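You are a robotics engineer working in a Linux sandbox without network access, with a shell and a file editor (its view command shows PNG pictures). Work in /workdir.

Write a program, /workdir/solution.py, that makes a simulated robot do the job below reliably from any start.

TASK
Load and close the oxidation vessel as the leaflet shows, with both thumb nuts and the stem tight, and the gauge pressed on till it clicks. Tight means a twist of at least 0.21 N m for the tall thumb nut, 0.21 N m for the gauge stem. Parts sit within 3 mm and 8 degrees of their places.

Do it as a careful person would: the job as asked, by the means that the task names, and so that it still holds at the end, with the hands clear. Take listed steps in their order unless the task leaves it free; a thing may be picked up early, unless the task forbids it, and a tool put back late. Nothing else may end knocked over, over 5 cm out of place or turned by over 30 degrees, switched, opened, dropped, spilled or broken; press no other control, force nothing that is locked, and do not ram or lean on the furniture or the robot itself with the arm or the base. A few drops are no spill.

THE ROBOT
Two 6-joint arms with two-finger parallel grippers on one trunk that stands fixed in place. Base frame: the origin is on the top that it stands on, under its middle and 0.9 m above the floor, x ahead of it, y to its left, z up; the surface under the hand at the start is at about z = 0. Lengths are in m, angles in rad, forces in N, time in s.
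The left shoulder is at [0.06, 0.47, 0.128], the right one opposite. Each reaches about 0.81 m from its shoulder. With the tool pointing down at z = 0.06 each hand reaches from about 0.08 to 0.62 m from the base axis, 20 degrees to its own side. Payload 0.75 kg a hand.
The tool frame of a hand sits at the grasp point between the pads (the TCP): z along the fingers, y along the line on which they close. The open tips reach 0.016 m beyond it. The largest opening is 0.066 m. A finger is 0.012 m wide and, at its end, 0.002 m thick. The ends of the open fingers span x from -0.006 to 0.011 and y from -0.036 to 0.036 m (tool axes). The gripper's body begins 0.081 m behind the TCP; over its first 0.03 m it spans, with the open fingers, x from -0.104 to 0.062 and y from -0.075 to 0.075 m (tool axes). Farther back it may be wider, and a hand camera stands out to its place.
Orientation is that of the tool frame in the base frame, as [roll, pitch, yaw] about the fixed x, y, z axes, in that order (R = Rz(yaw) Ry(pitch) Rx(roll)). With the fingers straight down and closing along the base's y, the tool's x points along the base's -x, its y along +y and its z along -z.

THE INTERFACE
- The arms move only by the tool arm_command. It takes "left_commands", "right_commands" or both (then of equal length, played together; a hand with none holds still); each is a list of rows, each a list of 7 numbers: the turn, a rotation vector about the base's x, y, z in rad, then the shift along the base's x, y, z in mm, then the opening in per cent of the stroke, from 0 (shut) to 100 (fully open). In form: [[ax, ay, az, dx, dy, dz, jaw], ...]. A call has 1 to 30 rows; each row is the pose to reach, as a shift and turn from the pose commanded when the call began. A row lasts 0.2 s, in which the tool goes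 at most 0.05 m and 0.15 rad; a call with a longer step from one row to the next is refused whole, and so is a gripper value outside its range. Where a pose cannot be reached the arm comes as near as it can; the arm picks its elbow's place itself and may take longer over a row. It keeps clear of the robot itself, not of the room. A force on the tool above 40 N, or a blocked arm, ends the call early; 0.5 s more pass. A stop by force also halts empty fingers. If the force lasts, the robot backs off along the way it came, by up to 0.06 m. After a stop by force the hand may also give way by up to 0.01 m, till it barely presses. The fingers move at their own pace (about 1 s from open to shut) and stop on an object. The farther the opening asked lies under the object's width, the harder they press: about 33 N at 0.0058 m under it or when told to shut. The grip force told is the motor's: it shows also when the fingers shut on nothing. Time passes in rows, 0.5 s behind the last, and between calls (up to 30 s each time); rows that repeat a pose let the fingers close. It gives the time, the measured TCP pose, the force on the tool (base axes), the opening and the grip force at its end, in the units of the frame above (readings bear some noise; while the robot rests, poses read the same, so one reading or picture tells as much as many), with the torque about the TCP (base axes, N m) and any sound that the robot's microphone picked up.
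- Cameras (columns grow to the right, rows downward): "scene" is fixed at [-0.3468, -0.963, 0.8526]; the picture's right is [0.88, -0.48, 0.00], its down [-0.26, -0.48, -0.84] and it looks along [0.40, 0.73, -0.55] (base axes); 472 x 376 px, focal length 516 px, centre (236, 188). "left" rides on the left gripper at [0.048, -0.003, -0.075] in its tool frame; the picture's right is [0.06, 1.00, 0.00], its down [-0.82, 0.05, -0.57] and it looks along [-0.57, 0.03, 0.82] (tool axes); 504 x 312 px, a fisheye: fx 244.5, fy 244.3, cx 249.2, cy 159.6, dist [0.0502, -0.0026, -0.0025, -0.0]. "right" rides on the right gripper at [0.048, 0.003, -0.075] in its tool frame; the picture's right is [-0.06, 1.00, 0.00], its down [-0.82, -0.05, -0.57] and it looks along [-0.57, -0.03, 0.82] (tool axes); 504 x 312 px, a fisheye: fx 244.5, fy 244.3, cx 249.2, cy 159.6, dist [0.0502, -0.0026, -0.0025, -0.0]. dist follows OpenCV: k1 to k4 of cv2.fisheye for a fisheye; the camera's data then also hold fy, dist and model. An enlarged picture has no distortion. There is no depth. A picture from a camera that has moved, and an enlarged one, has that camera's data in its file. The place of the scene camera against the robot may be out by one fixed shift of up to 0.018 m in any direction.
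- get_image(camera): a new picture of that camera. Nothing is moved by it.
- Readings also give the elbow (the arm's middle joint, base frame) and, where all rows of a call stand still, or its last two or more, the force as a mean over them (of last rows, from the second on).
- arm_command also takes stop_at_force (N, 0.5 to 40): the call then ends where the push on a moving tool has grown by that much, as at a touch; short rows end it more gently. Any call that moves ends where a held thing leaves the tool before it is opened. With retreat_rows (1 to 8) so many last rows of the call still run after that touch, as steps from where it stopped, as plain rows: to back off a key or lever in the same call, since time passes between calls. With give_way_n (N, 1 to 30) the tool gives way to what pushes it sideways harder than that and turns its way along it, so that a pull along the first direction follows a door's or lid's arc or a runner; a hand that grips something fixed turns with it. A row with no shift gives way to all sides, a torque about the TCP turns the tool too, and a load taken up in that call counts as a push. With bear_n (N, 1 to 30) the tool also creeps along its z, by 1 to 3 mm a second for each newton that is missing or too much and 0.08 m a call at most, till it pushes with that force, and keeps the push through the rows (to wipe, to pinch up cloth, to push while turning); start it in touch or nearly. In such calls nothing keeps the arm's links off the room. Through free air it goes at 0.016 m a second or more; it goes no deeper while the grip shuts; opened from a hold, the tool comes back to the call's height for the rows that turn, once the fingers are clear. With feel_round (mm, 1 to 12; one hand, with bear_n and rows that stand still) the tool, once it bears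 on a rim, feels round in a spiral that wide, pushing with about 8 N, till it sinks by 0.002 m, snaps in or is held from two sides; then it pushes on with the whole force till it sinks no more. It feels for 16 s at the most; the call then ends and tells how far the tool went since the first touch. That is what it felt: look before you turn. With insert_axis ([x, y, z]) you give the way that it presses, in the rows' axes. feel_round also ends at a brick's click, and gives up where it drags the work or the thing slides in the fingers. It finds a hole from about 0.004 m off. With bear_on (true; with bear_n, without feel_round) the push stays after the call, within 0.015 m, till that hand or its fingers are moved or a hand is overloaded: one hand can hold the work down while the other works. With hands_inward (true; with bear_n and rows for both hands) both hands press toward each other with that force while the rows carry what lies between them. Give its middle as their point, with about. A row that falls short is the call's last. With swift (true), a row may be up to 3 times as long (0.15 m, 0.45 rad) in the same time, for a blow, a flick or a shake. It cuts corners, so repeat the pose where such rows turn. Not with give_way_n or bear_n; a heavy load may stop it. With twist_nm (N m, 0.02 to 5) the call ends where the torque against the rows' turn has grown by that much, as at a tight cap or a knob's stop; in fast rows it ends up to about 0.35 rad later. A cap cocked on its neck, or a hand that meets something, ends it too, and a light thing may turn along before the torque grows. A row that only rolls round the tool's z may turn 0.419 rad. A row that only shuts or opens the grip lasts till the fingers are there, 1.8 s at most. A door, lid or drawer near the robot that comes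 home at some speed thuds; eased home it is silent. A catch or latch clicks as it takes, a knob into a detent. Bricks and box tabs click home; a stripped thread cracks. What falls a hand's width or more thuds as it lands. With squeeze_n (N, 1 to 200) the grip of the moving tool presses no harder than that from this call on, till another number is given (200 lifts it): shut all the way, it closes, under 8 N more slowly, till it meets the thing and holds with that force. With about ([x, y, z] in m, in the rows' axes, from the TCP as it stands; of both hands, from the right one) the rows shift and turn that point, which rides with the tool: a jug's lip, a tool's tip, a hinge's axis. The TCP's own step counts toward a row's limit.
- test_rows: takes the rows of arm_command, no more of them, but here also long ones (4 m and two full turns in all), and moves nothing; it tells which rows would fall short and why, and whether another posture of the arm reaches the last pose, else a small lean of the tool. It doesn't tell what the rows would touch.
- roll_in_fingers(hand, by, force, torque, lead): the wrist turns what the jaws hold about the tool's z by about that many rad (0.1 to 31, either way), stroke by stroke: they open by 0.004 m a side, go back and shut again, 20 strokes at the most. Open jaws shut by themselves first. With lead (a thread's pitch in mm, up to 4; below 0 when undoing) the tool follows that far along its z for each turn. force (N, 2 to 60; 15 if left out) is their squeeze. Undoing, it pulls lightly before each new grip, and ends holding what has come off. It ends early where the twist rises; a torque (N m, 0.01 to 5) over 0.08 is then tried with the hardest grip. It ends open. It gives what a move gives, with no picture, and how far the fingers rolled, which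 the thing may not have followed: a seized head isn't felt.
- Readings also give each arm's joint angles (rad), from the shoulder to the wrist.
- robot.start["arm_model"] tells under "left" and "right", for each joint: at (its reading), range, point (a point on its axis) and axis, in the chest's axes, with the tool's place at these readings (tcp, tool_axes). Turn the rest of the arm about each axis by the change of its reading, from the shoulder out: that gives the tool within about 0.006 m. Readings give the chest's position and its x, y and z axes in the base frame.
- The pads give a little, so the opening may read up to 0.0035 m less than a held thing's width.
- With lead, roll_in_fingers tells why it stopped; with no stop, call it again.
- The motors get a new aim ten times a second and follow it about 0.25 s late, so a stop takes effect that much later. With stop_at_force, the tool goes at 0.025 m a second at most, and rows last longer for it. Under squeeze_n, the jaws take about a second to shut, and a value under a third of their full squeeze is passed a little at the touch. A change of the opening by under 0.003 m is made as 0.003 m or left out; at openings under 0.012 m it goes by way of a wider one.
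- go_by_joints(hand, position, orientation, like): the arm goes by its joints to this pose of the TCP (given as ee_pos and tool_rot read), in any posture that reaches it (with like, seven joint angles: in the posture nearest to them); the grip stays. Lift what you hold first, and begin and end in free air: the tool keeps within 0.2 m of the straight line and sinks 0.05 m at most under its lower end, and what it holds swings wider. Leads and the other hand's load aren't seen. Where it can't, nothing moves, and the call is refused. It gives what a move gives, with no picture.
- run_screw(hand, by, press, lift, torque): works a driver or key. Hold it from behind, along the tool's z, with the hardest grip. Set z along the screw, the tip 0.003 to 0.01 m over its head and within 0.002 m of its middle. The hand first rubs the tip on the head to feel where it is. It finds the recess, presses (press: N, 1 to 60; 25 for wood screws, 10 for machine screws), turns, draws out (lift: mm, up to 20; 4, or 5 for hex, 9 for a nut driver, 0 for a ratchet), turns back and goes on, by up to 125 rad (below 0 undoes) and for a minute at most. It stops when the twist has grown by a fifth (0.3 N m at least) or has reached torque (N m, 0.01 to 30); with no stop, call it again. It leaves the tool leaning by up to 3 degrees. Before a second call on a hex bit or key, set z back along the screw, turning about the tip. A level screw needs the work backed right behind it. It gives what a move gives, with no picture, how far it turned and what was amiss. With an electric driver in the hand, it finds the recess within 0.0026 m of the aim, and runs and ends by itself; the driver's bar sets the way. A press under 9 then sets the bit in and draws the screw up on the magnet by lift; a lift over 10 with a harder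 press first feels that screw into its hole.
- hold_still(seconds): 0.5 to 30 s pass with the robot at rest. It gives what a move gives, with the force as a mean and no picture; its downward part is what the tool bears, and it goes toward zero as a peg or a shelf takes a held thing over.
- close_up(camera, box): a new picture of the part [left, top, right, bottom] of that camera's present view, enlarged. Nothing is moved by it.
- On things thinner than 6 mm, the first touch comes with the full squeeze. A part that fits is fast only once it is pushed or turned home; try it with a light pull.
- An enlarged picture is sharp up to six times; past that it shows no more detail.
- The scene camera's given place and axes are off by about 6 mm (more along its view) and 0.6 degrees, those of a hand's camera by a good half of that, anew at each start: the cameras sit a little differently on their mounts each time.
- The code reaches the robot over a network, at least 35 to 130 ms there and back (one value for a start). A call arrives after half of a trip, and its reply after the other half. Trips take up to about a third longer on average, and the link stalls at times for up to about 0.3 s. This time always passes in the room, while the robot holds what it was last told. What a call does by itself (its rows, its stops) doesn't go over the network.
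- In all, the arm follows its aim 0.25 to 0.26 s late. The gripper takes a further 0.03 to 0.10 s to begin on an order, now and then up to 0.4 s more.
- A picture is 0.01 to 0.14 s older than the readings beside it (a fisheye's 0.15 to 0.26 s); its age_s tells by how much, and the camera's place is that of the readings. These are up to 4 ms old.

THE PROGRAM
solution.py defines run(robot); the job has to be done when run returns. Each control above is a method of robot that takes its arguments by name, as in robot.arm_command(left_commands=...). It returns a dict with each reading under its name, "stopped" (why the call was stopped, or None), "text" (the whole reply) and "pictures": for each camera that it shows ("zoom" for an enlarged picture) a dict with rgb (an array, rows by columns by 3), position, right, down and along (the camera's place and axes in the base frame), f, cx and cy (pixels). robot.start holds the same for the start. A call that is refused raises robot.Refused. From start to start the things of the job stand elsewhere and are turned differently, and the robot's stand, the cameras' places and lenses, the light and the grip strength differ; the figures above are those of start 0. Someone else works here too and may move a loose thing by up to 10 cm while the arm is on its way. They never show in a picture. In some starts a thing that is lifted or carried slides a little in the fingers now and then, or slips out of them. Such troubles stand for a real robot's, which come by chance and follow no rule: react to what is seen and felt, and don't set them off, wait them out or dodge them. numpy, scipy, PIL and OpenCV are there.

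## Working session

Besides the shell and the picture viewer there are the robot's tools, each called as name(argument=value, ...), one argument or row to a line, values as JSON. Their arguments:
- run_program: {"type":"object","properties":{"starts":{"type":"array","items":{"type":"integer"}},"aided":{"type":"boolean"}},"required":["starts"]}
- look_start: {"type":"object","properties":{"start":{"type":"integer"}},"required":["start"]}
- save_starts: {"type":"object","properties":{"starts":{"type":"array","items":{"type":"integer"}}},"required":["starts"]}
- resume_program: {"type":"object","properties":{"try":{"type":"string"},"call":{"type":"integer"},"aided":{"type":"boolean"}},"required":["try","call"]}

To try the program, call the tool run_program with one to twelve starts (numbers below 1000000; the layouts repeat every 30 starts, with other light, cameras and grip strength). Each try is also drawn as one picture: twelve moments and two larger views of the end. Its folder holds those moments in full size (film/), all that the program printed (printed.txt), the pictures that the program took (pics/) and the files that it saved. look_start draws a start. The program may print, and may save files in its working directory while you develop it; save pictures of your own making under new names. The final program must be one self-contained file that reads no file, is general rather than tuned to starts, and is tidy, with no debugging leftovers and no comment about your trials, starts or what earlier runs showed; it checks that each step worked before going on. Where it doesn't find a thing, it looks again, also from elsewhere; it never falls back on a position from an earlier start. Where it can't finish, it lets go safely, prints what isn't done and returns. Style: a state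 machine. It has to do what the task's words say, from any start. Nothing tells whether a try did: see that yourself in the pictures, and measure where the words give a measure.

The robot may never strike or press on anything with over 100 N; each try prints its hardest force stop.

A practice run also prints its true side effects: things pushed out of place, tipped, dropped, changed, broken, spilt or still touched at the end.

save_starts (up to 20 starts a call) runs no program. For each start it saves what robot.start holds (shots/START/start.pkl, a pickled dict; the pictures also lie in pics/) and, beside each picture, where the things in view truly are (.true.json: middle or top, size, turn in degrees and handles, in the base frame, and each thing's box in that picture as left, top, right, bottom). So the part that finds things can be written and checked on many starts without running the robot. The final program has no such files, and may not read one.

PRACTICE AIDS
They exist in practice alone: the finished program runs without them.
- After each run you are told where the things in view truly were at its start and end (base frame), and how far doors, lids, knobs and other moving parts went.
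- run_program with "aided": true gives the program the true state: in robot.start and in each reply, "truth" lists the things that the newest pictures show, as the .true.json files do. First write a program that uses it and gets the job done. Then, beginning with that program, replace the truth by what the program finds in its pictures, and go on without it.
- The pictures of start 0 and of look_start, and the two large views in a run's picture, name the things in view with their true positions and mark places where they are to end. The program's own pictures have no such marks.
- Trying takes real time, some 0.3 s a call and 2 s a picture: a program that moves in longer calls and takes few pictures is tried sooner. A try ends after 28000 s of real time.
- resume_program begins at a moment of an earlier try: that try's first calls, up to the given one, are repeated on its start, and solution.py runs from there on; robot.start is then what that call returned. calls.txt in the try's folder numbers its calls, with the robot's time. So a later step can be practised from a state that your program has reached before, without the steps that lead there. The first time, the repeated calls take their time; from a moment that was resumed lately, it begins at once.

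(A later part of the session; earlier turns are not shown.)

View /workdir/runs/041_start113/film.png

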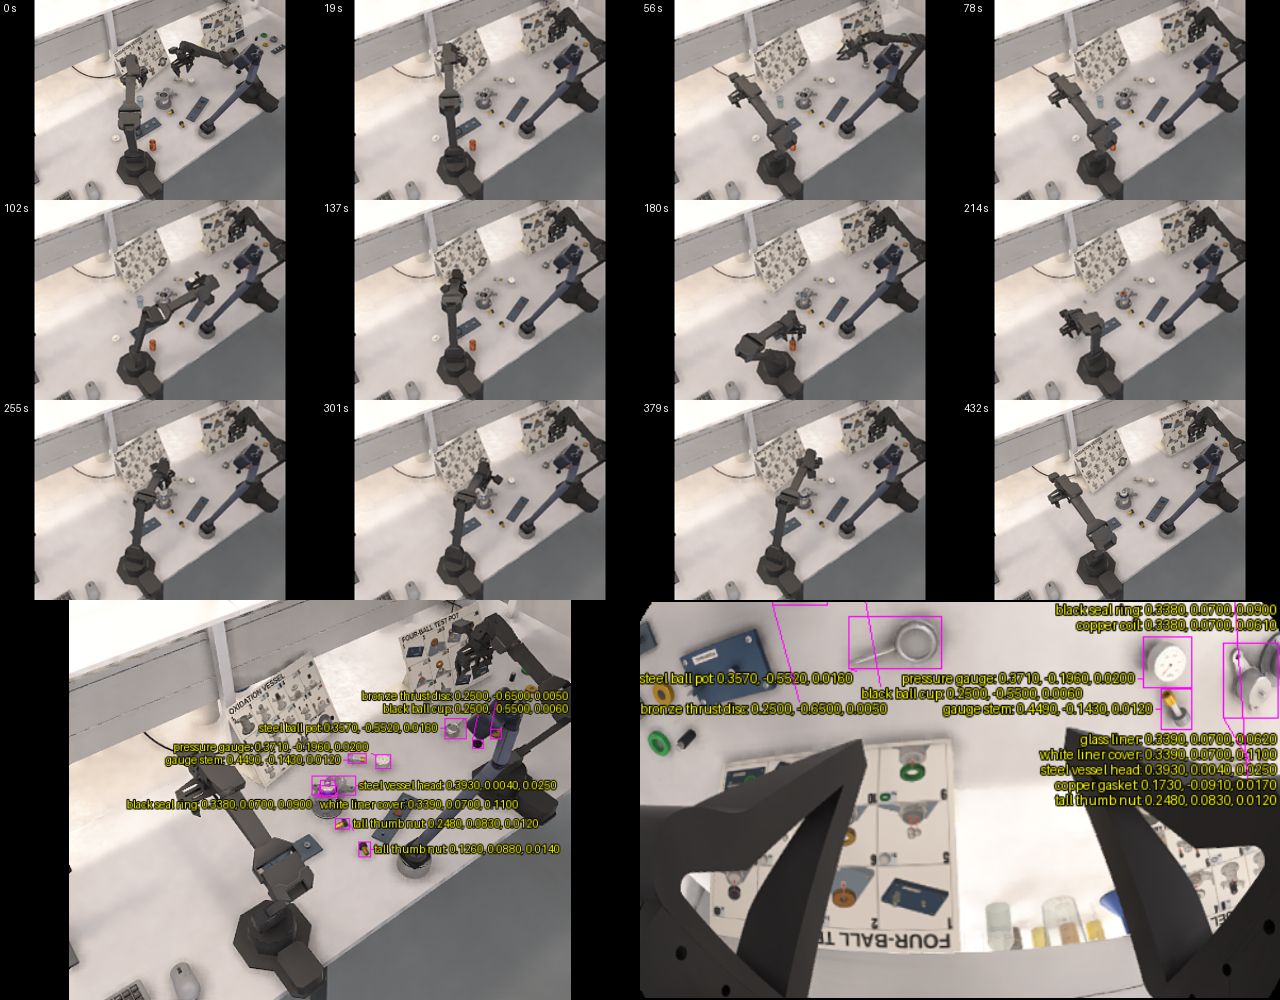

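```bash
cd /workdir && wc -l src/* && cat src/70_plan.py
```

```text
    99 src/00_head.py
   130 src/10_shape.py
   238 src/20_vision.py
   269 src/30_arm.py
   129 src/40_room.py
   102 src/45_parts.py
    23 src/50_survey.py
   111 src/55_find.py
   190 src/60_scene.py
   174 src/70_plan.py
   457 src/80_job.py
  1922 total
# ---------------------------------------------------------------- planning

Move = collections.namedtuple("Move", "score arm hold rest", defaults=(0.0, None, None, None))
TILTS = np.radians([0, -15, 15, -30, -45])


def best(moves):
    return max(moves, key=lambda move: move.score, default=Move())


def both_ways(*degrees):
    return sorted({sign * np.radians(angle) for angle in degrees for sign in (1, -1)})


def chain(*eases):
    return 0.7 * min(eases) + 0.3 * np.mean(eases) if min(eases) > 0 else 0.0


class Planner:
    """Plans the next move of one part: an arm, a hold and, unless it goes to its seat, a rest on the table."""

    def __init__(self, scene, part, busy):
        self.scene, self.part, self.kind, self.busy = scene, part, part.kind, busy
        self.standing = functools.cache(self.standing)

    def ease(self, arm, tool, opening, ignore, back):
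        """How well a pose and the way into it suit the arm; at zero or below they do not."""
        poses = [tool.moved(back * t) for t in (0, 0.3, 1)]
        if not all(arm.reaches(pose) for pose in poses):
            return -1.0
        gap = min(self.scene.clearance(arm, pose, min(opening, 0.066), None, ignore) for pose in poses)
        q = arm.joints(tool)
        free = 0.4 + min(np.min([q - LOWEST, HIGHEST - q]), 0.6)
        failed = sum(its is arm and np.linalg.norm(pose.p - tool.p) < 0.06 and np.linalg.norm(pose.R - tool.R) < 0.6
                     for its, pose in self.part.failures)
        return min(gap / 0.012, 1.0) * free * min(q[2] / 0.7, 1.0) * 0.5 ** failed if gap > 0 else gap

    def on_table(self, arm, pose, hold):
        tool, ignore = pose @ hold, [self.part] + self.scene.boards * self.part.on_rib(pose)
        return self.ease(arm, tool, hold.opening, ignore, -0.06 * tool.axis)

    def yaws(self, pose, grip, tilt):
        """The yaws of the holds that suit the part as it rests, each with its merit; the plainest comes first."""
        if 0.5 < pose.lean < 2.8:
            low, fingers = pose.R.T @ -UP, Hold(self.kind, grip, 0, tilt).axis
            level = np.arctan2(low[1], low[0]) - np.arctan2(fingers[1], fingers[0])
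            return [(level + roll, 1 - 0.8 * abs(roll)) for roll in (0, 0.3, -0.3, 0.55, -0.55)]
        if self.part.name == "head":
            middle, aside = np.pi / 2, 0.45
        elif self.part.on_rib(pose):
            middle, aside = self.part.rib_heading - pose.yaw, 0.22
        else:
            return [(k * np.pi / 12, 1) for k in range(24)]
        return [(middle + flip + k * aside, 1 - 0.1 * abs(k)) for flip in (0, np.pi) for k in (0, 1, -1)]

    def spans(self, hold):
        """Whether the fingers stay clear of the part but for where they grip it."""
        fingers = hold.at(np.vstack(finger_points(hold.width + 2 * MM, np.arange(15.5, -30, -3))))
        return self.kind.wall or hold.grip in self.kind.ends or self.part.shape.distance(fingers).min() > -1.5 * MM

    def takes(self, pose, tilts, grips, count=None):
        """The easiest way to take the part from that pose, for each arm, grip and tilt that allow one."""
        for arm, grip, tilt in itertools.product(self.scene.arms, grips, tilts):
            holds = [(merit, Hold(self.kind, grip, yaw, tilt)) for yaw, merit in self.yaws(pose, grip, tilt)[:count]]
            move = best(Move(merit * self.on_table(arm, pose, hold), arm, hold) for merit, hold in holds if self.spans(hold))
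            if move.score > 0:
                yield move

    def placing(self, arm, hold, in_hand=None):
        """The best way to put the part in: its seat, turned about its axis."""
        part, kind, moves = self.part, self.kind, []
        ignore = [part, part.base]
        if part.name in ("liner", "coil", "cover", "spring", "ring"):
            ignore += [self.scene.vessel] + [other for other in self.scene.parts if other.seated]
        count = 2 if part.name == "head" or part.name == "ring" and part.seated else 24
        for k in range(count):
            seat = (part.pose if part.seated else part.seat()).moved(0, UP * 2 * np.pi * k / count)
            tool = seat @ (in_hand.inverse() if in_hand else hold)
            ease = self.ease(arm, tool.up(kind.drop + 0.004), hold.width + 0.01, ignore,
                             (kind.entry - kind.seat - kind.drop + 0.002) * UP)
            if kind.thread:
                ease *= 1 - 0.15 * (arm.joints(tool)[5] + 2.3)
            moves.append(Move(ease, arm, hold, seat))
        return best(moves)

    def seating(self, pose):
        """The best way to take the part from that pose straight to its seat; the camera must see past it."""
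        found, grip = Move(), self.kind.grips[-1 if self.kind.flat and not self.part.on_rib(pose) else 0]
        for tilt in [0] if self.kind.thread else TILTS:
            if found.score < 0.5:
                found = best([found] + [
                    Move(chain(take, self.placing(arm, hold).score) * (1 - 0.45 * abs(tilt)) * self.liking(arm), arm, hold)
                    for take, arm, hold, _ in self.takes(pose, [tilt], [grip])])
        return found

    def liking(self, arm):
        return 1.0 if arm is self.busy else 0.93

    def spots(self):
        """Free places on the table from which the part can be seated, with their worth."""
        scene, part, spots = self.scene, self.part, []
        grid = np.array(list(itertools.product(np.arange(0.14, 0.5, 0.025), np.arange(-0.3, 0.34, 0.025), [0])))
        grid[:, 1] += scene.vessel.pose.p[1]
        gap = np.min([scene.distance(grid + height * UP, [part]) for height in (0.005, 0.04, 0.085)]
                     + [scene.beside_boards(grid) + 0.01], 0)
        able = [arm for arm in scene.arms if self.placing(arm, Hold(self.kind, self.kind.grips[0], 0, 0)).score > 0]
        reach = np.min([np.linalg.norm((grid - arm.links.shoulder)[:, :2], axis=1) for arm in able or scene.arms], 0)
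        handy = (6 * np.minimum(gap, 0.085) - 0.9 * np.linalg.norm(grid - part.middle, axis=1)
                 - 8 * np.maximum(abs(reach - 0.39) - 0.12, 0))
        for k in np.argsort(-handy):
            if (len(spots) < 16 and gap[k] > 0.025 + part.shape.radius
                    and all(np.linalg.norm(grid[k] - spot) > 0.04 for spot in spots)):
                spots.append(grid[k])
        worths = [self.seating(upright(spot)).score * (1 - 0.01 * rank) for rank, spot in enumerate(spots)]
        return [(worth, spot) for worth, spot in zip(worths, spots) if worth > 0]

    def standing(self, arm, grip, tilt):
        """The best way to stand the part on a free spot, as a pose of the tool."""
        hold, found = Hold(self.kind, grip, 0, tilt), Move()
        for worth, spot in self.spots:
            if chain(worth, 1) > found.score + 0.05:
                found = best([found] + [Move(chain(worth, self.on_table(arm, pose, hold)), arm, hold, pose @ hold)
                                        for pose in (upright(spot, k * np.pi / 6) for k in range(12))])
        return found

    def righting(self, pose, count=None):
        """The best way to take the part from that pose and stand it on a free spot."""
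        moves, tilts = [], both_ways(36, 44, 52, 60, 70) if pose.lean > 1 else both_ways(0, 20, 40)
        for take, arm, hold, _ in self.takes(pose, tilts, self.kind.grips, count):
            put = self.standing(arm, hold.grip, hold.tilt)
            if put.score > 0:
                score = chain(take, put.score) * self.liking(arm) * (1 - 0.3 * abs(abs(hold.tilt) - pose.lean / 2))
                moves.append(Move(score, arm, hold, put.rest @ hold.inverse()))
        return best(moves)

    def relaying(self, pose):
        """The best way to lay the part down where and how it can be stood up next."""
        rests, found = [rest.moved(spot) for _, spot in self.spots for rest in self.kind.lying], Move()
        worth = functools.cache(lambda rest: self.righting(rest, 1).score)
        takes = [*self.takes(pose, both_ways(45, 60, 75, 90, 105, 120, 135), self.kind.grips),
                 *self.takes(pose, both_ways(90), self.kind.ends)]
        for take, arm, hold, _ in sorted(takes, key=lambda move: -move.score):
            level = Hold(self.kind, hold.grip, self.yaws(self.kind.lying[0], hold.grip, hold.tilt)[0][0], hold.tilt)
            merit = self.liking(arm) * (0.6 - 0.1 * abs(abs(hold.tilt) - pose.lean) - 0.1 * (hold.grip in self.kind.ends))
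            for rest in rests:
                enough = (found.score + 0.03) / merit
                put = self.on_table(arm, rest, level) if chain(take, 1, 1) > enough else 0
                if chain(take, put, 1) > enough:
                    found = best([found, Move(merit * chain(take, put, worth(rest)), arm, hold, rest @ level @ hold.inverse())])
        return found

    def finishing(self):
        """The best way to get the fingers to the part on its seat, to tighten or to press it."""
        kind, moves = self.kind, []
        grip = kind.touch or kind.grips[0]
        for arm, tilt in itertools.product(self.scene.arms, TILTS if self.part.name == "gauge" else [0]):
            score, _, _, seat = self.placing(arm, Hold(kind, grip, 0, tilt))
            if score > 0:
                moves.append(Move(score * self.liking(arm) * (1 - 1.1 * abs(tilt)), arm,
                                  Hold(kind, grip, seat.yaw - self.part.pose.yaw, tilt, firm=True)))
        return best(moves)

    def next_move(self):
        if self.part.seated:
            return self.finishing()
        pose = self.part.pose.up(max(self.scene.floor(self.part.middle[None])[0] - self.part.skin[:, 2].min(), 0))
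        move = self.seating(pose)
        if move.score <= 0.3 * (self.part.rests == 0 and not self.kind.flat):
            other = self.righting(pose)
            if other.score < 0.4 and pose.lean > 0.5:
                other = best([other, self.relaying(pose)])
            move = other if 0.6 * other.score > move.score else move
        return move
```

```bash
cd /workdir && cat src/45_parts.py && cat src/40_room.py
```

```text
# ------------------------------------------------------------------- parts

def resting(shape, degrees, headings=1, level=0):
    """Poses of a shape that leans so far, its middle over the origin and its lowest point at that level."""
    R = turn([0, np.radians(degrees), 0]) @ turn(np.pi / 2 * UP)
    lowest = ((shape.skin() - shape.middle) @ R[2]).min()
    return [upright((level * MM - lowest) * UP, 2 * np.pi * k / headings) @ Pose(-R @ shape.middle, R)
            for k in range(headings)]


class Kind:
    """A kind of part, and how it is found, held and seated. Lengths are given in millimetres.

    sure: the least score at which a search counts it as found.
    grips: a width to span, its height on the part, and how far behind the finger tips it is held.
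    The first grip is the one to seat it with. ends: a grip along its axis, for when it lies in a tight place.
    squeeze: in newtons. room: how much wider the fingers open.
    wall: a ring is held by its wall, so far from its middle.
    seat: the height of its bottom on its base. entry: the height at which it first meets it.
    over: it is carried to so far above its entry.
    drop: it is let go so far above its seat. thread: it is screwed down by so much, in so many turns.
    touch: a grip that only sets the finger tips on its top. forces: what they then press with, in newtons.
    ribs: the places along its board where a flat part may lie. Off them it takes its last grip.
    leans: the degrees by which it may lean when it does not stand. It can be laid down at the first.
    """

    def __init__(self, shape, sure, grips, squeeze, seat, entry, over=12, ends=(), room=16, wall=0, drop=0,
                 thread=0, turns=0, touch=None, forces=(), ribs=(), leans=()):
        self.shape, self.sure, self.grips, self.ends, self.squeeze = shape, sure, grips, ends, squeeze
        self.ribs, self.flat, self.turns, self.touch, self.forces = np.array(ribs) * MM, bool(ribs), turns, touch, forces
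        self.seat, self.entry, self.hover, self.room, self.wall, self.drop, self.thread = (
            np.array([seat, entry, entry - seat + over, room, wall, drop, thread]) * MM)
        self.standing = resting(shape, 0, 16 if shape is HEAD else 1, 16 * self.flat)[:8]
        self.lying = resting(shape, leans[0], 14) if leans else []
        self.fallen = [pose for lean in leans for pose in resting(shape, lean, 14 if lean < 180 else 1)]
        self.fallen += [resting(shape, 0, level=level)[0] for level in (0, 8) if ribs]
        self.hooked = resting(shape, 29, 10) + resting(shape, 43, 14) if ribs else []


# The most distinct come first: what has been found is left out of the search for the rest.
KINDS = {
    "coil": Kind(COIL, 0.42, [(37.6, 71, 4)], 6, seat=3, entry=84, drop=15, leans=[90]),
    "ring": Kind(RING, 0.42, [(5.7, 2, 1.5)], 12, seat=-13, entry=9,
                 over=20, room=12, wall=26.6, drop=21.5, touch=(51, 3, 0), forces=[5], ribs=[-60]),
    "cover": Kind(COVER, 0.42, [(15, 14, 3), (46, 6, 3)], 12, seat=80.8, entry=84, leans=[66, 153, 180]),
    "gauge": Kind(GAUGE, 0.38, [(52, 29, 6)], 200, seat=50, entry=61,
                  touch=(0, 38.5, 0), forces=[16, 23, 30], leans=[90, 41, 180]),
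    "head": Kind(HEAD, 0.3, [(56, 26, 10)], 200, seat=92, entry=110, over=20, leans=[96]),
    "nut": Kind(NUT, 0.3, [(27.8, 34, 4)], 200, seat=102, entry=110, thread=7.3, turns=5.85,
                ends=[(40, 20, 3)], leans=[84, 60, 110, 180]),
    "stem": Kind(STEM, 0.3, [(27.6, 10, 4), (18.5, 54, 4)], 200, seat=42, entry=50, thread=6, turns=4,
                 ends=[(16, 8, -7)], leans=[95, 75, 115, 180]),
    "washer": Kind(WASHER, 0.45, [(20, 1, 3.5), (20, 1, 1)], 20, seat=100, entry=110, drop=3.5, ribs=[10, 60]),
    "gasket": Kind(GASKET, 0.27, [(24, 1, 3.5), (24, 1, 1)], 20, seat=40, entry=50, drop=3.5, ribs=[12]),
    "spring": Kind(SPRING, 0.3, [(22.4, 11, 4)], 6, seat=9, entry=17, leans=[90]),
    "liner": Kind(LINER, 0.22, [(46, 78, 6)], 12, seat=20, entry=88, leans=[90]),
}


class Hold(Pose):
    """The tool's pose in a part's frame.

    What is to be spun is held on the wrist's axis, all else mid-pad. Tilted finger tips work with their lower corner.
    """

    def __init__(self, kind, grip, yaw, tilt, firm=False):
        self.grip, self.tilt = grip, tilt
        self.width, level, deep = np.array(grip) * MM
        self.centre, wall = level * UP, kind.wall
        self.opening = self.loose = min(self.width + kind.room, 0.066)
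        R = hand_turn(yaw, 0, tilt) if grip in kind.ends else hand_turn(yaw, tilt)
        pad = 1 * MM if kind.thread and not tilt and not firm else 3.5 * MM
        if grip == kind.touch:
            self.opening, wall, pad = self.width, 0, pad - 4.8 * MM * np.sign(tilt)
        elif deep < 2 * MM:
            pad -= 2.8 * MM * np.sign(tilt)
        if wall:
            self.loose = self.width + 4.5 * MM
        super().__init__(self.centre - R @ [pad, wall, 15.5 * MM - deep], R)


class Part(Thing):
    """A loose part. It goes on its base, so many millimetres along the line of the studs."""

    def __init__(self, name, base, aside=0):
        super().__init__(name, KINDS[name].shape)
        self.kind, self.base, self.aside = KINDS[name], base, aside * MM
        self.last_seen = None
        self.rib_heading = None
        self.in_hand = None
        self.turns_left = self.kind.turns
        self.passes_left = 2 if self.kind.thread else int(name == "gauge")
        self.failures = []
        self.rests = 0

    def on_rib(self, pose):
        return self.rib_heading is not None and bool(RIB_LEVEL < pose.p[2] < 2 * RIB_LEVEL)

    def seat(self, base=None, height=0.0):
        """Its place on its base, which may be given another pose than the believed one."""
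        base = base or (self.base.pose if self.base.seated else self.base.seat())
        return base @ Pose([self.aside, 0, self.kind.seat + height])
# -------------------------------------------------------------------- room

TRUNK = Shape(body(PLAIN, 0, 0, 55, 0, 55, 100, 0, 100),
              *[body(PLAIN, 0, z, 32, z, 32, z + 60, 0, z + 60, at=(30 - 0.3 * z, 0)) for z in range(100, 600, 60)])
ARM_BASE = Shape(body(PLAIN, 0, 0, 102, 0, 102, 10, 95, 10, 95, 80, 80, 80, 80, 175, 0, 175))
BOARD_TOP = 0.008
RIB_LEVEL = 0.012
TALLEST_PART = 0.084
TALLEST = 0.275
SIGHT = 0.36


class Thing:
    """A shape and where it is believed to be."""

    def __init__(self, name, shape, pose=None, seated=False):
        self.name, self.shape, self.pose, self.seated = name, shape, pose, seated

    @property
    def middle(self):
        return self.pose.at(self.shape.middle)

    @property
    def skin(self):
        return self.pose.at(self.shape.skin())


class Board(Thing):
    """A flat board. Its shape is the pegs and ribs on it, each as place, radius, height and reach across."""

    def __init__(self, name, length, width, *posts):
        super().__init__(name, Shape(*[body(CLEAR, 0, 0, r, 0, r, z, 0, z, at=(x, y))
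                                       for x, r, z, reach in posts for y in range(-reach, reach + 1, 7)]))
        self.half = np.array([length, width, 0]) * MM / 2

    def outside(self, points):
        return (abs(self.pose.local(points)) - self.half)[:, :2].max(1)


class Room:
    """What the arms must keep clear of, and the search for poses and ways that do."""

    def __init__(self, arms):
        self.boards = [Board("rib board", 190, 76, (-60, 8, 15, 28), (10, 8, 15, 7), (60, 8, 15, 7)),
                       Board("peg board", 220, 60, (-90, 3.5, 21, 0), (-38, 3.5, 21, 0), (12, 8, 15, 7), (72, 12.5, 21, 0))]
        self.things = [Thing("trunk", TRUNK, Pose()), *self.boards]
        self.things += [Thing("arm base", ARM_BASE, Pose(arm.links.shoulder * [1, 1, 0])) for arm in arms]
        self.leaflet = None

    def beside_boards(self, points):
        return np.min([np.ones(len(points))] + [board.outside(points) for board in self.boards if board.pose], 0)

    def floor(self, points):
        """The height of the table or the board under each point."""
        return BOARD_TOP * (self.beside_boards(points) < 0.002)

    def distance(self, points, ignore=()):
        """How far each point is from all that stands on the table."""
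        if self.leaflet is None:
            return points[:, 2] - TALLEST
        ahead, aside, _ = self.leaflet.local(points).T
        gap = np.max([ahead - 0.008, abs(aside) - 0.225, points[:, 2] - TALLEST], 0)
        for thing in self.things:
            if thing.pose and thing not in ignore:
                near = np.linalg.norm(points - thing.middle, axis=1) < thing.shape.size + 0.08
                if near.any():
                    gap[near] = np.minimum(gap[near], thing.shape.distance(thing.pose.local(points[near])))
        return gap

    def clearance(self, arm, pose, opening, load=None, ignore=(), floor=None):
        """The narrowest gap round the arm. Its larger parts are given more room, its fingers may go low."""
        forearm = np.linspace(arm.links.elbow(arm.links.joints(pose)), pose.p - arm.links.hand * pose.axis, 8)
        fine = np.vstack(finger_points(opening, (15.5, 9, 2, -6, -16, -28, -42, -60)) + ([] if load is None else [load]))
        spare = np.r_[np.zeros(len(fine)), np.full(len(HAND_BODY), 0.006), np.full(len(forearm), 0.05)]
        points = np.vstack([pose.at(np.vstack([fine, HAND_BODY])), forearm])
        height = points[:, 2] - (self.floor(points) if floor is None else floor)
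        height[:len(fine)] = 3 * height[:len(fine)] + 0.006
        return (np.minimum(self.distance(points, ignore), height) - spare).min()

    def way(self, arm, start, goal, load=None, ignore=()):
        """The legs of a clear way from start to goal. Away from both it leads over any part, wherever that may be."""
        ends = [(end.p, self.clearance(arm, end, arm.opening, load, ignore) - 0.002) for end in (start, goal)]

        def clear(pose, margin):
            away = min(np.linalg.norm((pose.p - end)[:2]) for end, _ in ends) > 0.05
            return (self.clearance(arm, pose, arm.opening, load, ignore, TALLEST_PART if away else None)
                    > min(margin, *[gap + 10 * margin * np.linalg.norm(pose.p - end) for end, gap in ends]))

        ways = [[(start, goal, straight)] for straight in (True, False)]
        for height, pull in itertools.product(np.arange(0.08, 0.44, 0.035), (0, 0.04, 0.1)):
            a, b = (arm.nearest(end.moved(max(height - end.p[2], 0) * UP
                                          + pull * unit((arm.links.shoulder - end.p) * [1, 1, 0])))
                    for end in (start, goal))
            ways.append([(start, a, True), (a, b, False), (b, goal, True)])
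        for margin, legs in itertools.product((0.03, 0.015, 0.005, 0.0), ways):
            poses = [pose for a, b, straight in legs for pose in arm.path(a, b, 0.02, 0.25, straight)]
            if all(arm.reaches(pose, -0.07) for pose in poses) and all(clear(pose, margin) for pose in poses):
                log("way", margin, len(legs), legs[0][1].p[2]) if margin < 0.01 else None
                return [(a, b, straight) for a, b, straight in legs
                        if len(legs) == 1 or not straight or np.linalg.norm(b.p - a.p) > 1e-4]
        raise Trouble("there is no clear way for the %s arm" % arm.side)

    def go(self, arm, goal, load=None, ignore=(), speed=0.2, exact=False):
        last = arm.lead_in(goal) if exact else [goal]
        poses = [pose for a, b, straight in self.way(arm, arm.aimed, last[0], load, ignore)
                 for pose in arm.path(a, b, 0.2 * speed, 0.13, straight)]
        if not arm.follow(poses + last[1:], rest=1):
            raise Trouble("the %s arm was stopped: %s" % (arm.side, arm.reply["stopped"]))

    def outlooks(self, arm, point, distance):
        """Free poses from which the camera sees the point, each with the slant of that view."""
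        sight = np.array([-np.sin(SIGHT), 0, np.cos(SIGHT)])
        for yaw, tilt, roll in itertools.product(np.arange(12) * np.pi / 6, (-0.6, -0.3, 0, 0.2, 0.4, 0.6, 0.85),
                                                 (0, -0.35, 0.35)):
            R = hand_turn(yaw, tilt, roll)
            pose = Pose(point - R @ (arm.mount.p + distance * sight), R)
            if arm.reaches(pose, 0.08) and self.clearance(arm, pose, 0.066, floor=TALLEST_PART) > 0.02:
                yield pose, np.arccos(-(R @ sight)[2])

    def look_down(self, arm, point, distances):
        """Takes the camera to where it sees the point from above."""
        choices = [(slant + 0.1 * abs(arm.joints(pose) - arm.q).max() + 0.2 * k, pose)
                   for k, distance in enumerate(distances) for pose, slant in self.outlooks(arm, point, distance)]
        if not choices:
            raise Trouble("the %s camera cannot get over [%.2f, %.2f]" % (arm.side, *point[:2]))
        self.go(arm, min(choices, key=lambda choice: choice[0])[1])

    def park(self, arm):
        self.go(arm, Pose(arm.links.shoulder * [1, 1, 0] + [0.24, 0, 0.33], hand_turn(0, -0.2)))
```

```bash
cd /workdir && cat src/80_job.py
```

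```text
# --------------------------------------------------------------------- job

SURVEY = {"left": [(0.28, 0.14), (0.08, 0.17), (0.16, 0.38), (0.33, 0.42), (0.5, 0.38), (0.46, 0.15)],
          "right": [(0.48, -0.29), (0.3, -0.3), (0.12, -0.29), (0.08, -0.06), (0.28, -0.04), (0.46, -0.06)]}
STROKE = 2.6
TIGHT = 0.21
TWIST_DOUBT = 0.08
MOST_FAILURES = 9


class Job:
    """The state machine. Each state is a method that returns the next state; any trouble leads to recover."""

    def __init__(self, robot):
        self.refused = robot.Refused
        self.sounds, self.sweeps = [], 0
        self.arms = [Arm(robot, side, self.sounds) for side in SURVEY]
        self.scene = Scene(self.arms)
        self.arm = self.part = self.move = self.shots = self.base = self.before = None
        self.state = self.survey

    def run(self):
        while self.state:
            try:
                following = self.state()
            except (Trouble, self.refused) as trouble:
                print("%s: %s" % (self.state.__name__, trouble))
                following = {self.recover: self.give_up, self.give_up: self.clear_hands,
                             self.clear_hands: self.report}.get(self.state, self.recover)
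            self.before, self.state = self.state, following

    # ---- helpers

    def use(self, arm):
        """Makes this the working arm and takes the other one out of the way."""
        for other in self.arms:
            if other is not arm and self.arm in (None, other):
                self.scene.park(other)
        self.arm = arm

    def look_down(self, point, distances):
        self.use(min(self.arms, key=lambda arm: np.linalg.norm(arm.links.shoulder - point) - 0.12 * (arm is self.arm)))
        self.scene.look_down(self.arm, point, distances)

    def sweep(self):
        """Pictures of the whole table from above, each time from other places."""
        shots, shift = [], 0.05 * bool(self.sweeps) * turn(2.4 * self.sweeps * UP)[:, 0]
        self.sweeps += 1
        for arm in self.arms:
            self.use(arm)
            for x, y in SURVEY[arm.side]:
                self.scene.look_down(arm, shift + [x, y, 0], (0.42, 0.48, 0.55))
                shots.append((arm, arm.snap(WIDE)))
        return shots

    def holding(self):
        width = self.move.hold.width
        return max(0.6 * width - MM, width - 5.5 * MM) < self.arm.opening < width + 5 * MM

    def need_hold(self):
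        if not self.holding():
            raise Trouble("the %s is not in the hand" % self.part.name)

    @property
    def clicked(self):
        """Whether the gauge has been heard to snap on, and not to come off since."""
        heard = " ".join(self.sounds)
        return max(heard.rfind("snap"), heard.rfind("click")) > heard.rfind("pop")

    @property
    def held(self):
        return self.arm.pose @ self.part.in_hand

    @property
    def load(self):
        return self.part.in_hand.at(self.part.shape.skin())

    def look_at_held(self):
        self.need_hold()
        self.scene.sight_held(self.arm, self.part, self.arm.look(self.arm.pose.at(self.load)))

    def miss(self, height, doubt):
        """Looks how far the held part is from a place so high over its seat."""
        self.need_hold()
        self.base = self.scene.sight_both(self.arm, self.part, doubt)
        return self.part.seat(self.base, height).p - self.held.p

    def let_go(self, pose):
        """Opens the fingers and draws them clear of the part, which stays at that pose."""
        arm, part = self.arm, self.part
        tool = arm.pose
        tall = max((tool.at(TIP) - (tool @ self.move.hold.inverse()).at(part.shape.skin())) @ tool.axis)
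        arm.open_to(self.move.hold.loose, squeeze_n=200)
        part.in_hand, part.pose, part.last_seen = None, pose, pose
        arm.back_off(max(tall, 0) + 0.025)
        arm.open_to(0.066)

    def stroke(self, angle, squeeze, step, **options):
        """Turns the part on its thread by up to that angle. At the wrist's end the fingers go back for a new grip."""
        arm, part = self.arm, self.part
        if arm.q[5] > STROKE - 0.1:
            arm.open_to(self.move.hold.width + 0.009)
            arm.spin(-STROKE - arm.q[5])
            height = part.kind.thread * max(part.turns_left - 0.8, 0) / part.kind.turns
            level = (self.scene.as_seen(part.seat(height=height)) @ self.move.hold).p[2]
            arm.push((level - arm.pose.p[2]) * UP, rest=0)
            arm.open_to(0, squeeze_n=squeeze)
            self.need_hold()
        part.turns_left -= arm.spin(min(angle, STROKE - arm.q[5], 29 * step), step, **options) / (2 * np.pi)
        log("stroke", part.turns_left, arm.twist, arm.pose.p * 1000, arm.opening, arm.reply[arm.side + "_wrist_force"], [t[3] for t in tz(part.name)])
        self.need_hold()

    def verdict(self, found):
        """Whether the part is on its seat and whether it is home there, by its fit against the seat."""
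        part, aside, above = self.part, np.linalg.norm(found.pose.p[:2]), found.pose.p[2]
        seated = aside < 4 * MM and above < 4 * MM + part.kind.thread and found.pose.lean < 0.13
        if part.name == "ring":
            return aside < 8 * MM and above < 0.025, seated and found.quality > 0.65 - 0.07 * len(part.failures)
        if part.name == "head":
            return seated and abs(found.pose.yaw) < 0.15, True
        if part.kind.thread:
            return (seated and part.turns_left < part.kind.turns,
                    not part.passes_left and (not part.turns_left or above < 2 * MM))
        return seated, part.name != "gauge" or self.clicked

    # ---- getting to know the table

    def survey(self):
        self.scene = Scene(self.arms)
        self.shots = self.sweep()
        for arm in self.arms:
            arm.errors = np.zeros(9)
            arm.find_camera([shot for its, shot in self.shots if its is arm])
        self.scene.find_vessel(self.shots)
        return self.calibrate

    def calibrate(self):
        """Each arm looks at the vessel in postures that differ as much as they can."""
        scene = self.scene
        for arm in self.arms[::-1]:
            self.use(arm)
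            point = scene.vessel.pose.p * [1, 1, 0] + 0.06 * UP
            poses = [pose for distance in (0.33, 0.39, 0.46) for pose, slant in scene.outlooks(arm, point, distance)
                     if slant < 0.75]
            angles = np.array([arm.joints(pose) for pose in poses]) * [2, 2, 2, 2, 2, 1]
            chosen, seen = [np.linalg.norm(angles - angles.mean(0), axis=1).argmin()], 0
            while len(chosen) < 9:
                chosen.append(np.linalg.norm(angles[:, None] - angles[chosen], axis=2).min(1).argmax())
            for k in chosen[:1] + sorted(chosen[1:6], key=lambda k: angles[k, 5]) + chosen[6:]:
                if seen < 6:
                    scene.go(arm, poses[k])
                    box = arm.box_round(scene.vessel.skin, 0.03 if seen else 0.055)
                    seen += scene.sight_vessel(arm, arm.snap(box), 1)
            if seen < 3:
                raise Trouble("the %s camera does not find the vessel" % arm.side)
        return self.take_stock

    def take_stock(self):
        scene = self.scene
        scene.leaflet = find_leaflet([arm.view(shot) for arm, shot in self.shots], scene.vessel.pose)
        scene.locate(scene.parts, self.shots)
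        self.shots, scene.seen = None, scene.vessel.pose
        return self.choose

    # ---- one part after the other

    def choose(self):
        """Picks the next step of the leaflet. Both nuts are run down first, and then tightened by turns."""
        waiting = [part for part in self.scene.parts if not part.seated][:1]
        loose = [part for part in self.scene.parts[::-1] if part.seated and part.passes_left]
        if loose and not any(part.name == "nut" for part in waiting):
            self.part = max(loose, key=lambda part: (part.passes_left, part.turns_left > 0.8))
        elif waiting:
            self.part = waiting[0]
        else:
            return self.clear_hands
        if len(self.part.failures) + self.part.rests / 2 > MOST_FAILURES:
            return self.give_up
        return self.plan if self.part.pose else self.find

    def find(self):
        """Looks for a part that is not where it was: near its last place, all over the table, and on its seat."""
        scene, part, shots = self.scene, self.part, []
        for shift in ((0, 0), (0.1, 0.05), (-0.1, -0.05), (0.05, -0.12), (-0.05, 0.12)) if part.last_seen else ():
            point = np.r_[part.last_seen.p[:2] + shift, 0]
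            self.look_down(point, (0.36, 0.42, 0.5))
            shots.append((self.arm, self.arm.snap(WIDE)))
            scene.locate([part], shots, fallen=True, surer=0.13)
            if part.pose:
                return self.examine
        scene.locate([part], shots + self.sweep(), fallen=bool(shots or part.failures))
        return self.examine if part.pose else self.revisit

    def examine(self):
        """Takes a closer look at how a part lies."""
        self.look_down(self.part.middle, (0.19, 0.23, 0.28, 0.34, 0.42))
        self.scene.sight(self.arm, self.part, 0.01)
        return self.plan

    def plan(self):
        part = self.part
        move = Planner(self.scene, part, self.arm).next_move()
        if move.score <= 0:
            part.pose = part.pose if part.seated else None
            raise Trouble("no arm can take the %s to its place" % part.name)
        self.move, self.scene.seen = move, self.scene.vessel.pose
        self.use(move.arm)
        return self.reach

    def reach(self):
        """Brings the open fingers round the part, looking again at each stage."""
        arm, part, hold, scene = self.arm, self.part, self.move.hold, self.scene
        planned = part.pose
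        tool = planned @ hold
        near = 0.006 + max((tool.at(TIP) - part.skin) @ tool.axis) + part.kind.drop * part.seated

        def goal(doubt):
            seen = scene.sight(arm, part, doubt)
            if part.name == "head" or seen.lean > 0.5:
                return seen @ hold
            rise = part.kind.wall * tool.R[:, 1] @ seen.axis
            return Pose(seen.at(hold.centre) - tool.R @ hold.local(hold.centre), tool.R).up(rise)

        arm.open_to(hold.opening)
        scene.go(arm, arm.nearest(tool.moved(-(near + 0.035) * tool.axis)), exact=True)
        place = goal(0.01)
        if (np.linalg.norm(place.p - tool.p) > 0.025 or np.linalg.norm(place.R - tool.R) > 0.5
                or part.on_rib(planned) != part.on_rib(part.pose)):
            return self.plan
        for _ in range(3):
            arm.approach(place.moved(-near * place.axis), 1.1 * MM, 3)
            place = goal(2.5 * MM)
            miss = arm.pose.local(place.p)
            log("grasp miss", miss * 1000, near)
            if np.hypot(*miss[:2]) < 1.6 * MM:
                break
        arm.aim = arm.q
        flat = part.kind.flat and not part.seated and not part.on_rib(part.pose)
        for _ in range(3):
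            if np.hypot(*miss[:2]) > 5 * MM:
                break
            arm.move(arm.pose.moved((miss[2] - 0.5 * MM) * arm.pose.axis), 0.05, rest=1)
            before, miss = miss, arm.pose.local(goal(1.5 * MM).p)
            log("grasp depth", miss * 1000)
            if -2 * MM < miss[2] < (3 if flat else 1.5) * MM or miss[2] > max(0.75 * before[2], 5 * MM):
                break
        if np.linalg.norm(miss) > 5 * MM:
            raise Trouble("the fingers do not get round the %s" % part.name)
        if flat:
            arm.push(-0.003 * UP)
        return self.lift if not part.seated else self.tighten if part.kind.thread else self.press

    def lift(self):
        arm, part, hold = self.arm, self.part, self.move.hold
        arm.open_to(0, squeeze_n=part.kind.squeeze)
        log("closed", arm.opening, arm.reply[arm.side + "_grip_force"])
        if part.kind.flat and arm.opening > hold.width + 2.5 * MM:
            arm.open_to(hold.opening)
            arm.back_off(2 * MM, UP)
            arm.open_to(0)
        self.need_hold()
        part.in_hand = arm.pose.inverse() @ part.pose
        part.in_hand.p[1] += part.kind.wall - part.in_hand.at(hold.centre)[1]
        part.pose = None
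        arm.back_off(0.04, UP)
        self.look_at_held()
        part.turns_left = part.kind.turns
        log("held", arm.opening, part.in_hand.at(hold.centre) * 1000, np.degrees(turn_vector(part.in_hand.R @ hold.R)))
        return self.set_down if self.move.rest else self.carry

    def set_down(self):
        """Stands or lays the part on the table, so that it can be taken anew in a better hold."""
        arm, part, rest = self.arm, self.part, self.move.rest
        self.scene.go(arm, rest.up(0.025) @ part.in_hand.inverse(), self.load, speed=0.15, exact=True)
        for _ in range(2):
            self.look_at_held()
            level = swing(self.held.axis, rest.axis)
            log("setting", self.held.p, np.degrees(np.linalg.norm(turn_vector(level))))
            if np.linalg.norm(turn_vector(level)) < (0.1 if rest.lean > 0.5 else 0.02):
                break
            arm.approach(Pose(rest.p + 0.014 * UP, level @ self.held.R) @ part.in_hand.inverse(), 4 * MM)
        arm.push((rest.at(part.shape.skin())[:, 2].min() - arm.pose.at(self.load)[:, 2].min() - 0.007) * UP)
        log("set", self.held.p, np.degrees(self.held.lean))
        part.rests += 1
        self.let_go(Pose([*self.held.p[:2], rest.p[2]], rest.R))
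        return self.choose

    def carry(self):
        arm, part = self.arm, self.part
        seat = Planner(self.scene, part, arm).placing(arm, self.move.hold, part.in_hand).rest
        if seat is None:
            raise Trouble("the %s cannot be seated as it is held" % part.name)
        over = arm.nearest(seat.up(part.kind.hover) @ part.in_hand.inverse())
        self.scene.go(arm, over, self.load, speed=0.15, exact=True)
        self.scene.seen = self.scene.vessel.pose
        return self.align

    def align(self):
        """Brings the part right over its entry, by what the camera sees of both."""
        arm, part = self.arm, self.part
        height = part.kind.entry - part.kind.seat + 0.005
        for k in range(6):
            miss, held = self.miss(height, 1.5 * MM if k else 4.5 * MM), self.held
            seat = part.seat(self.base, height)
            R = swing(held.axis, UP) @ held.R
            if part.name == "head":
                R = turn(UP * wrap(seat.yaw - Pose(R=R).yaw, np.pi)) @ R
            askew = turn_vector(R @ held.R.T) * [1, 1, 2.5]
            log("miss", miss * 1000, np.degrees(askew))
            if k == 5 or k and (np.linalg.norm(miss * [1, 1, 0.1]) < (0.5 + 0.1 * k) * MM
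                                and np.linalg.norm(askew) < 0.02 + 0.005 * k):
                return self.insert
            arm.approach(Pose(seat.p, R) @ part.in_hand.inverse(), 0.55 * MM if k else 0.9 * MM, 4, part.in_hand.p)

    def insert(self):
        """Lowers the part, first just into its entry and then all the way."""
        arm, part, kind = self.arm, self.part, self.part.kind
        deeper = max(self.move.hold.at(TIP)[2] - part.in_hand.local(TIP)[2], 0)
        entry, lowest = kind.entry - kind.seat, kind.drop + kind.thread + deeper * bool(kind.drop)
        above = self.held.p[2] - part.seat(self.base).p[2]
        arm.aim = arm.q
        for height in [entry - 0.009, lowest] if entry > lowest + 0.016 else [lowest]:
            for _ in range(1 if kind.flat else 2):
                arm.push(-(above - height + (0.004 if height == kind.thread else 0)) * UP)
                before, above = above, -self.miss(0, 2 * MM)[2]
                log("lowered", (self.held.p - part.seat(self.base).p) * 1000, "wanted", height * 1000, np.degrees(self.held.lean), arm.reply[arm.side + "_wrist_force"])
                if above < height + 0.003 or above > before - 0.004:
                    break
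            if above > height + (4.5 if not kind.flat else 3 if self.held.lean < 0.1 else 2) * MM:
                raise Trouble("the %s does not go in" % part.name)
        return self.screw if kind.thread else self.release

    def screw(self):
        """Runs a nut or the stem down its thread with a light grip, till it is nearly home."""
        part = self.part
        part.in_hand, part.pose, part.seated = None, part.seat(), True
        while part.turns_left > 0.15:
            self.stroke(2 * np.pi * (part.turns_left - 0.1), 12, 0.4, twist_nm=0.15)
            if self.arm.reply["stopped"]:
                break
        return self.release

    def tighten(self):
        """Turns on in small steps with the hardest grip, till three of the last few have met a high twist.

        One is enough where the fingers begin to roll off the part.
        """
        arm, part, highs, places = self.arm, self.part, [], []
        arm.open_to(0, squeeze_n=200)
        grip, rolling = arm.opening, False
        while sum(highs[-7:]) < (1 if rolling else 3):
            if part.turns_left < -3:
                part.seated, part.pose, part.turns_left = False, part.seat(height=part.kind.thread), 0
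                raise Trouble("the %s does not come tight" % part.name)
            self.stroke(max(0.15, 2 * np.pi * (part.turns_left - 0.15)), 200, 0.08)
            highs.append(arm.twist > TIGHT + TWIST_DOUBT)
            places = places[-2:] + [arm.pose.p[:2]]
            rolling = arm.opening < grip - 1.5 * MM or np.linalg.norm(places[-1] - places[0]) > 3 * MM
        part.turns_left *= part.turns_left > 0.8
        part.passes_left -= 1
        return self.release

    def press(self):
        """Presses with the finger tips: the seal ring down onto the rim, the gauge till it clicks."""
        arm, part = self.arm, self.part
        for force in part.kind.forces:
            if not (part.name == "gauge" and self.clicked):
                arm.bear(force, 12)
                log("PRESS", force, arm.reply[arm.side + "_wrist_force"], arm.pose.p * 1000, tz(part.name))
        arm.back_off(0.007, UP)
        arm.open_to(0.066)
        arm.back_off(0.033, UP)
        part.passes_left = 0
        return self.check

    def release(self):
        self.let_go(self.part.seat())
        return self.check

    def check(self):
        """Looks whether the part is on its seat, and whether it is home there. A doubt gets a second look."""
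        scene, part = self.scene, self.part
        view = scene.inspect(self.arm, part, 3 * MM)
        found = scene.off_seat(view, part)
        seated, home = self.verdict(found) if found else (False, False)
        if not seated and self.before != self.revisit:
            return self.revisit
        part.seated, part.pose = seated, found and part.seat() @ found.pose
        if not seated:
            raise Trouble("the %s is not on its seat" % part.name)
        if part.name == "ring":
            low_side = unit(part.pose.axis * [1, 1, 0]) * np.clip(part.pose.lean - 0.3, 0, 0.2) * 0.012
            part.pose = upright(part.seat().p + low_side, np.arctan2(-part.pose.axis[0], part.pose.axis[1]))
            for other in (other for other in scene.parts[::-1] if other.name in ("spring", "cover") and other.seated):
                if scene.off_seat(view, other):
                    break
                other.seated, other.pose = False, None
        else:
            part.pose = part.seat()
        if not home and not part.passes_left:
            part.passes_left = 1
            raise Trouble("the %s is not home" % part.name)
        part.passes_left *= not home
        return self.choose

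    def revisit(self):
        """Brings a camera straight over the part's seat."""
        self.look_down(self.part.seat().p, (0.2, 0.25, 0.3))
        self.scene.seen = self.scene.vessel.pose
        return self.check

    # ---- endings

    def recover(self):
        """Gets the hand out of trouble. A part that keeps failing as it is held is put back and taken anew."""
        arm, part = self.arm, self.part
        if part is None:
            return self.survey if self.sweeps < 3 else self.give_up
        part.failures.append((arm, arm.aimed))
        if len(part.failures) > MOST_FAILURES + 3:
            return self.give_up
        if part.in_hand and self.holding():
            arm.back_off(0.03, UP)
        if part.in_hand and self.holding():
            if len(part.failures) % 3 == 0 or len(part.failures) > MOST_FAILURES:
                self.move = self.move._replace(rest=part.last_seen)
            return self.set_down if self.move.rest else self.carry
        if part.in_hand:
            part.last_seen, part.in_hand = self.held, None
        if self.before in (self.find, self.examine, self.plan, self.check, self.revisit):
            return self.choose
        arm.open_to(self.move.hold.loose, squeeze_n=200)
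        if arm.pose.p[2] < 0.25:
            arm.back_off(0.05)
        arm.open_to(0.066)
        over_seat = np.linalg.norm((arm.pose.at(TIP) - part.seat().p)[:2]) < 0.04
        return self.check if over_seat and (part.seated or not part.pose) else self.choose

    def give_up(self):
        """Lowers what the hand still holds till it rests, and lets go."""
        if self.part and self.part.in_hand and self.holding():
            self.arm.push(-self.arm.pose.at(self.load)[:, 2].min() * UP, stop_at_force=10)
            self.let_go(self.held)
        return self.clear_hands

    def clear_hands(self):
        for arm in self.arms:
            self.scene.park(arm)
        return self.report

    def report(self):
        undone = [part.name for part in self.scene.parts if not part.seated or part.passes_left]
        print("Not done: " + ", ".join(undone) if undone else "The vessel is loaded and closed.")


def run(robot):
    Job(robot).run()
```

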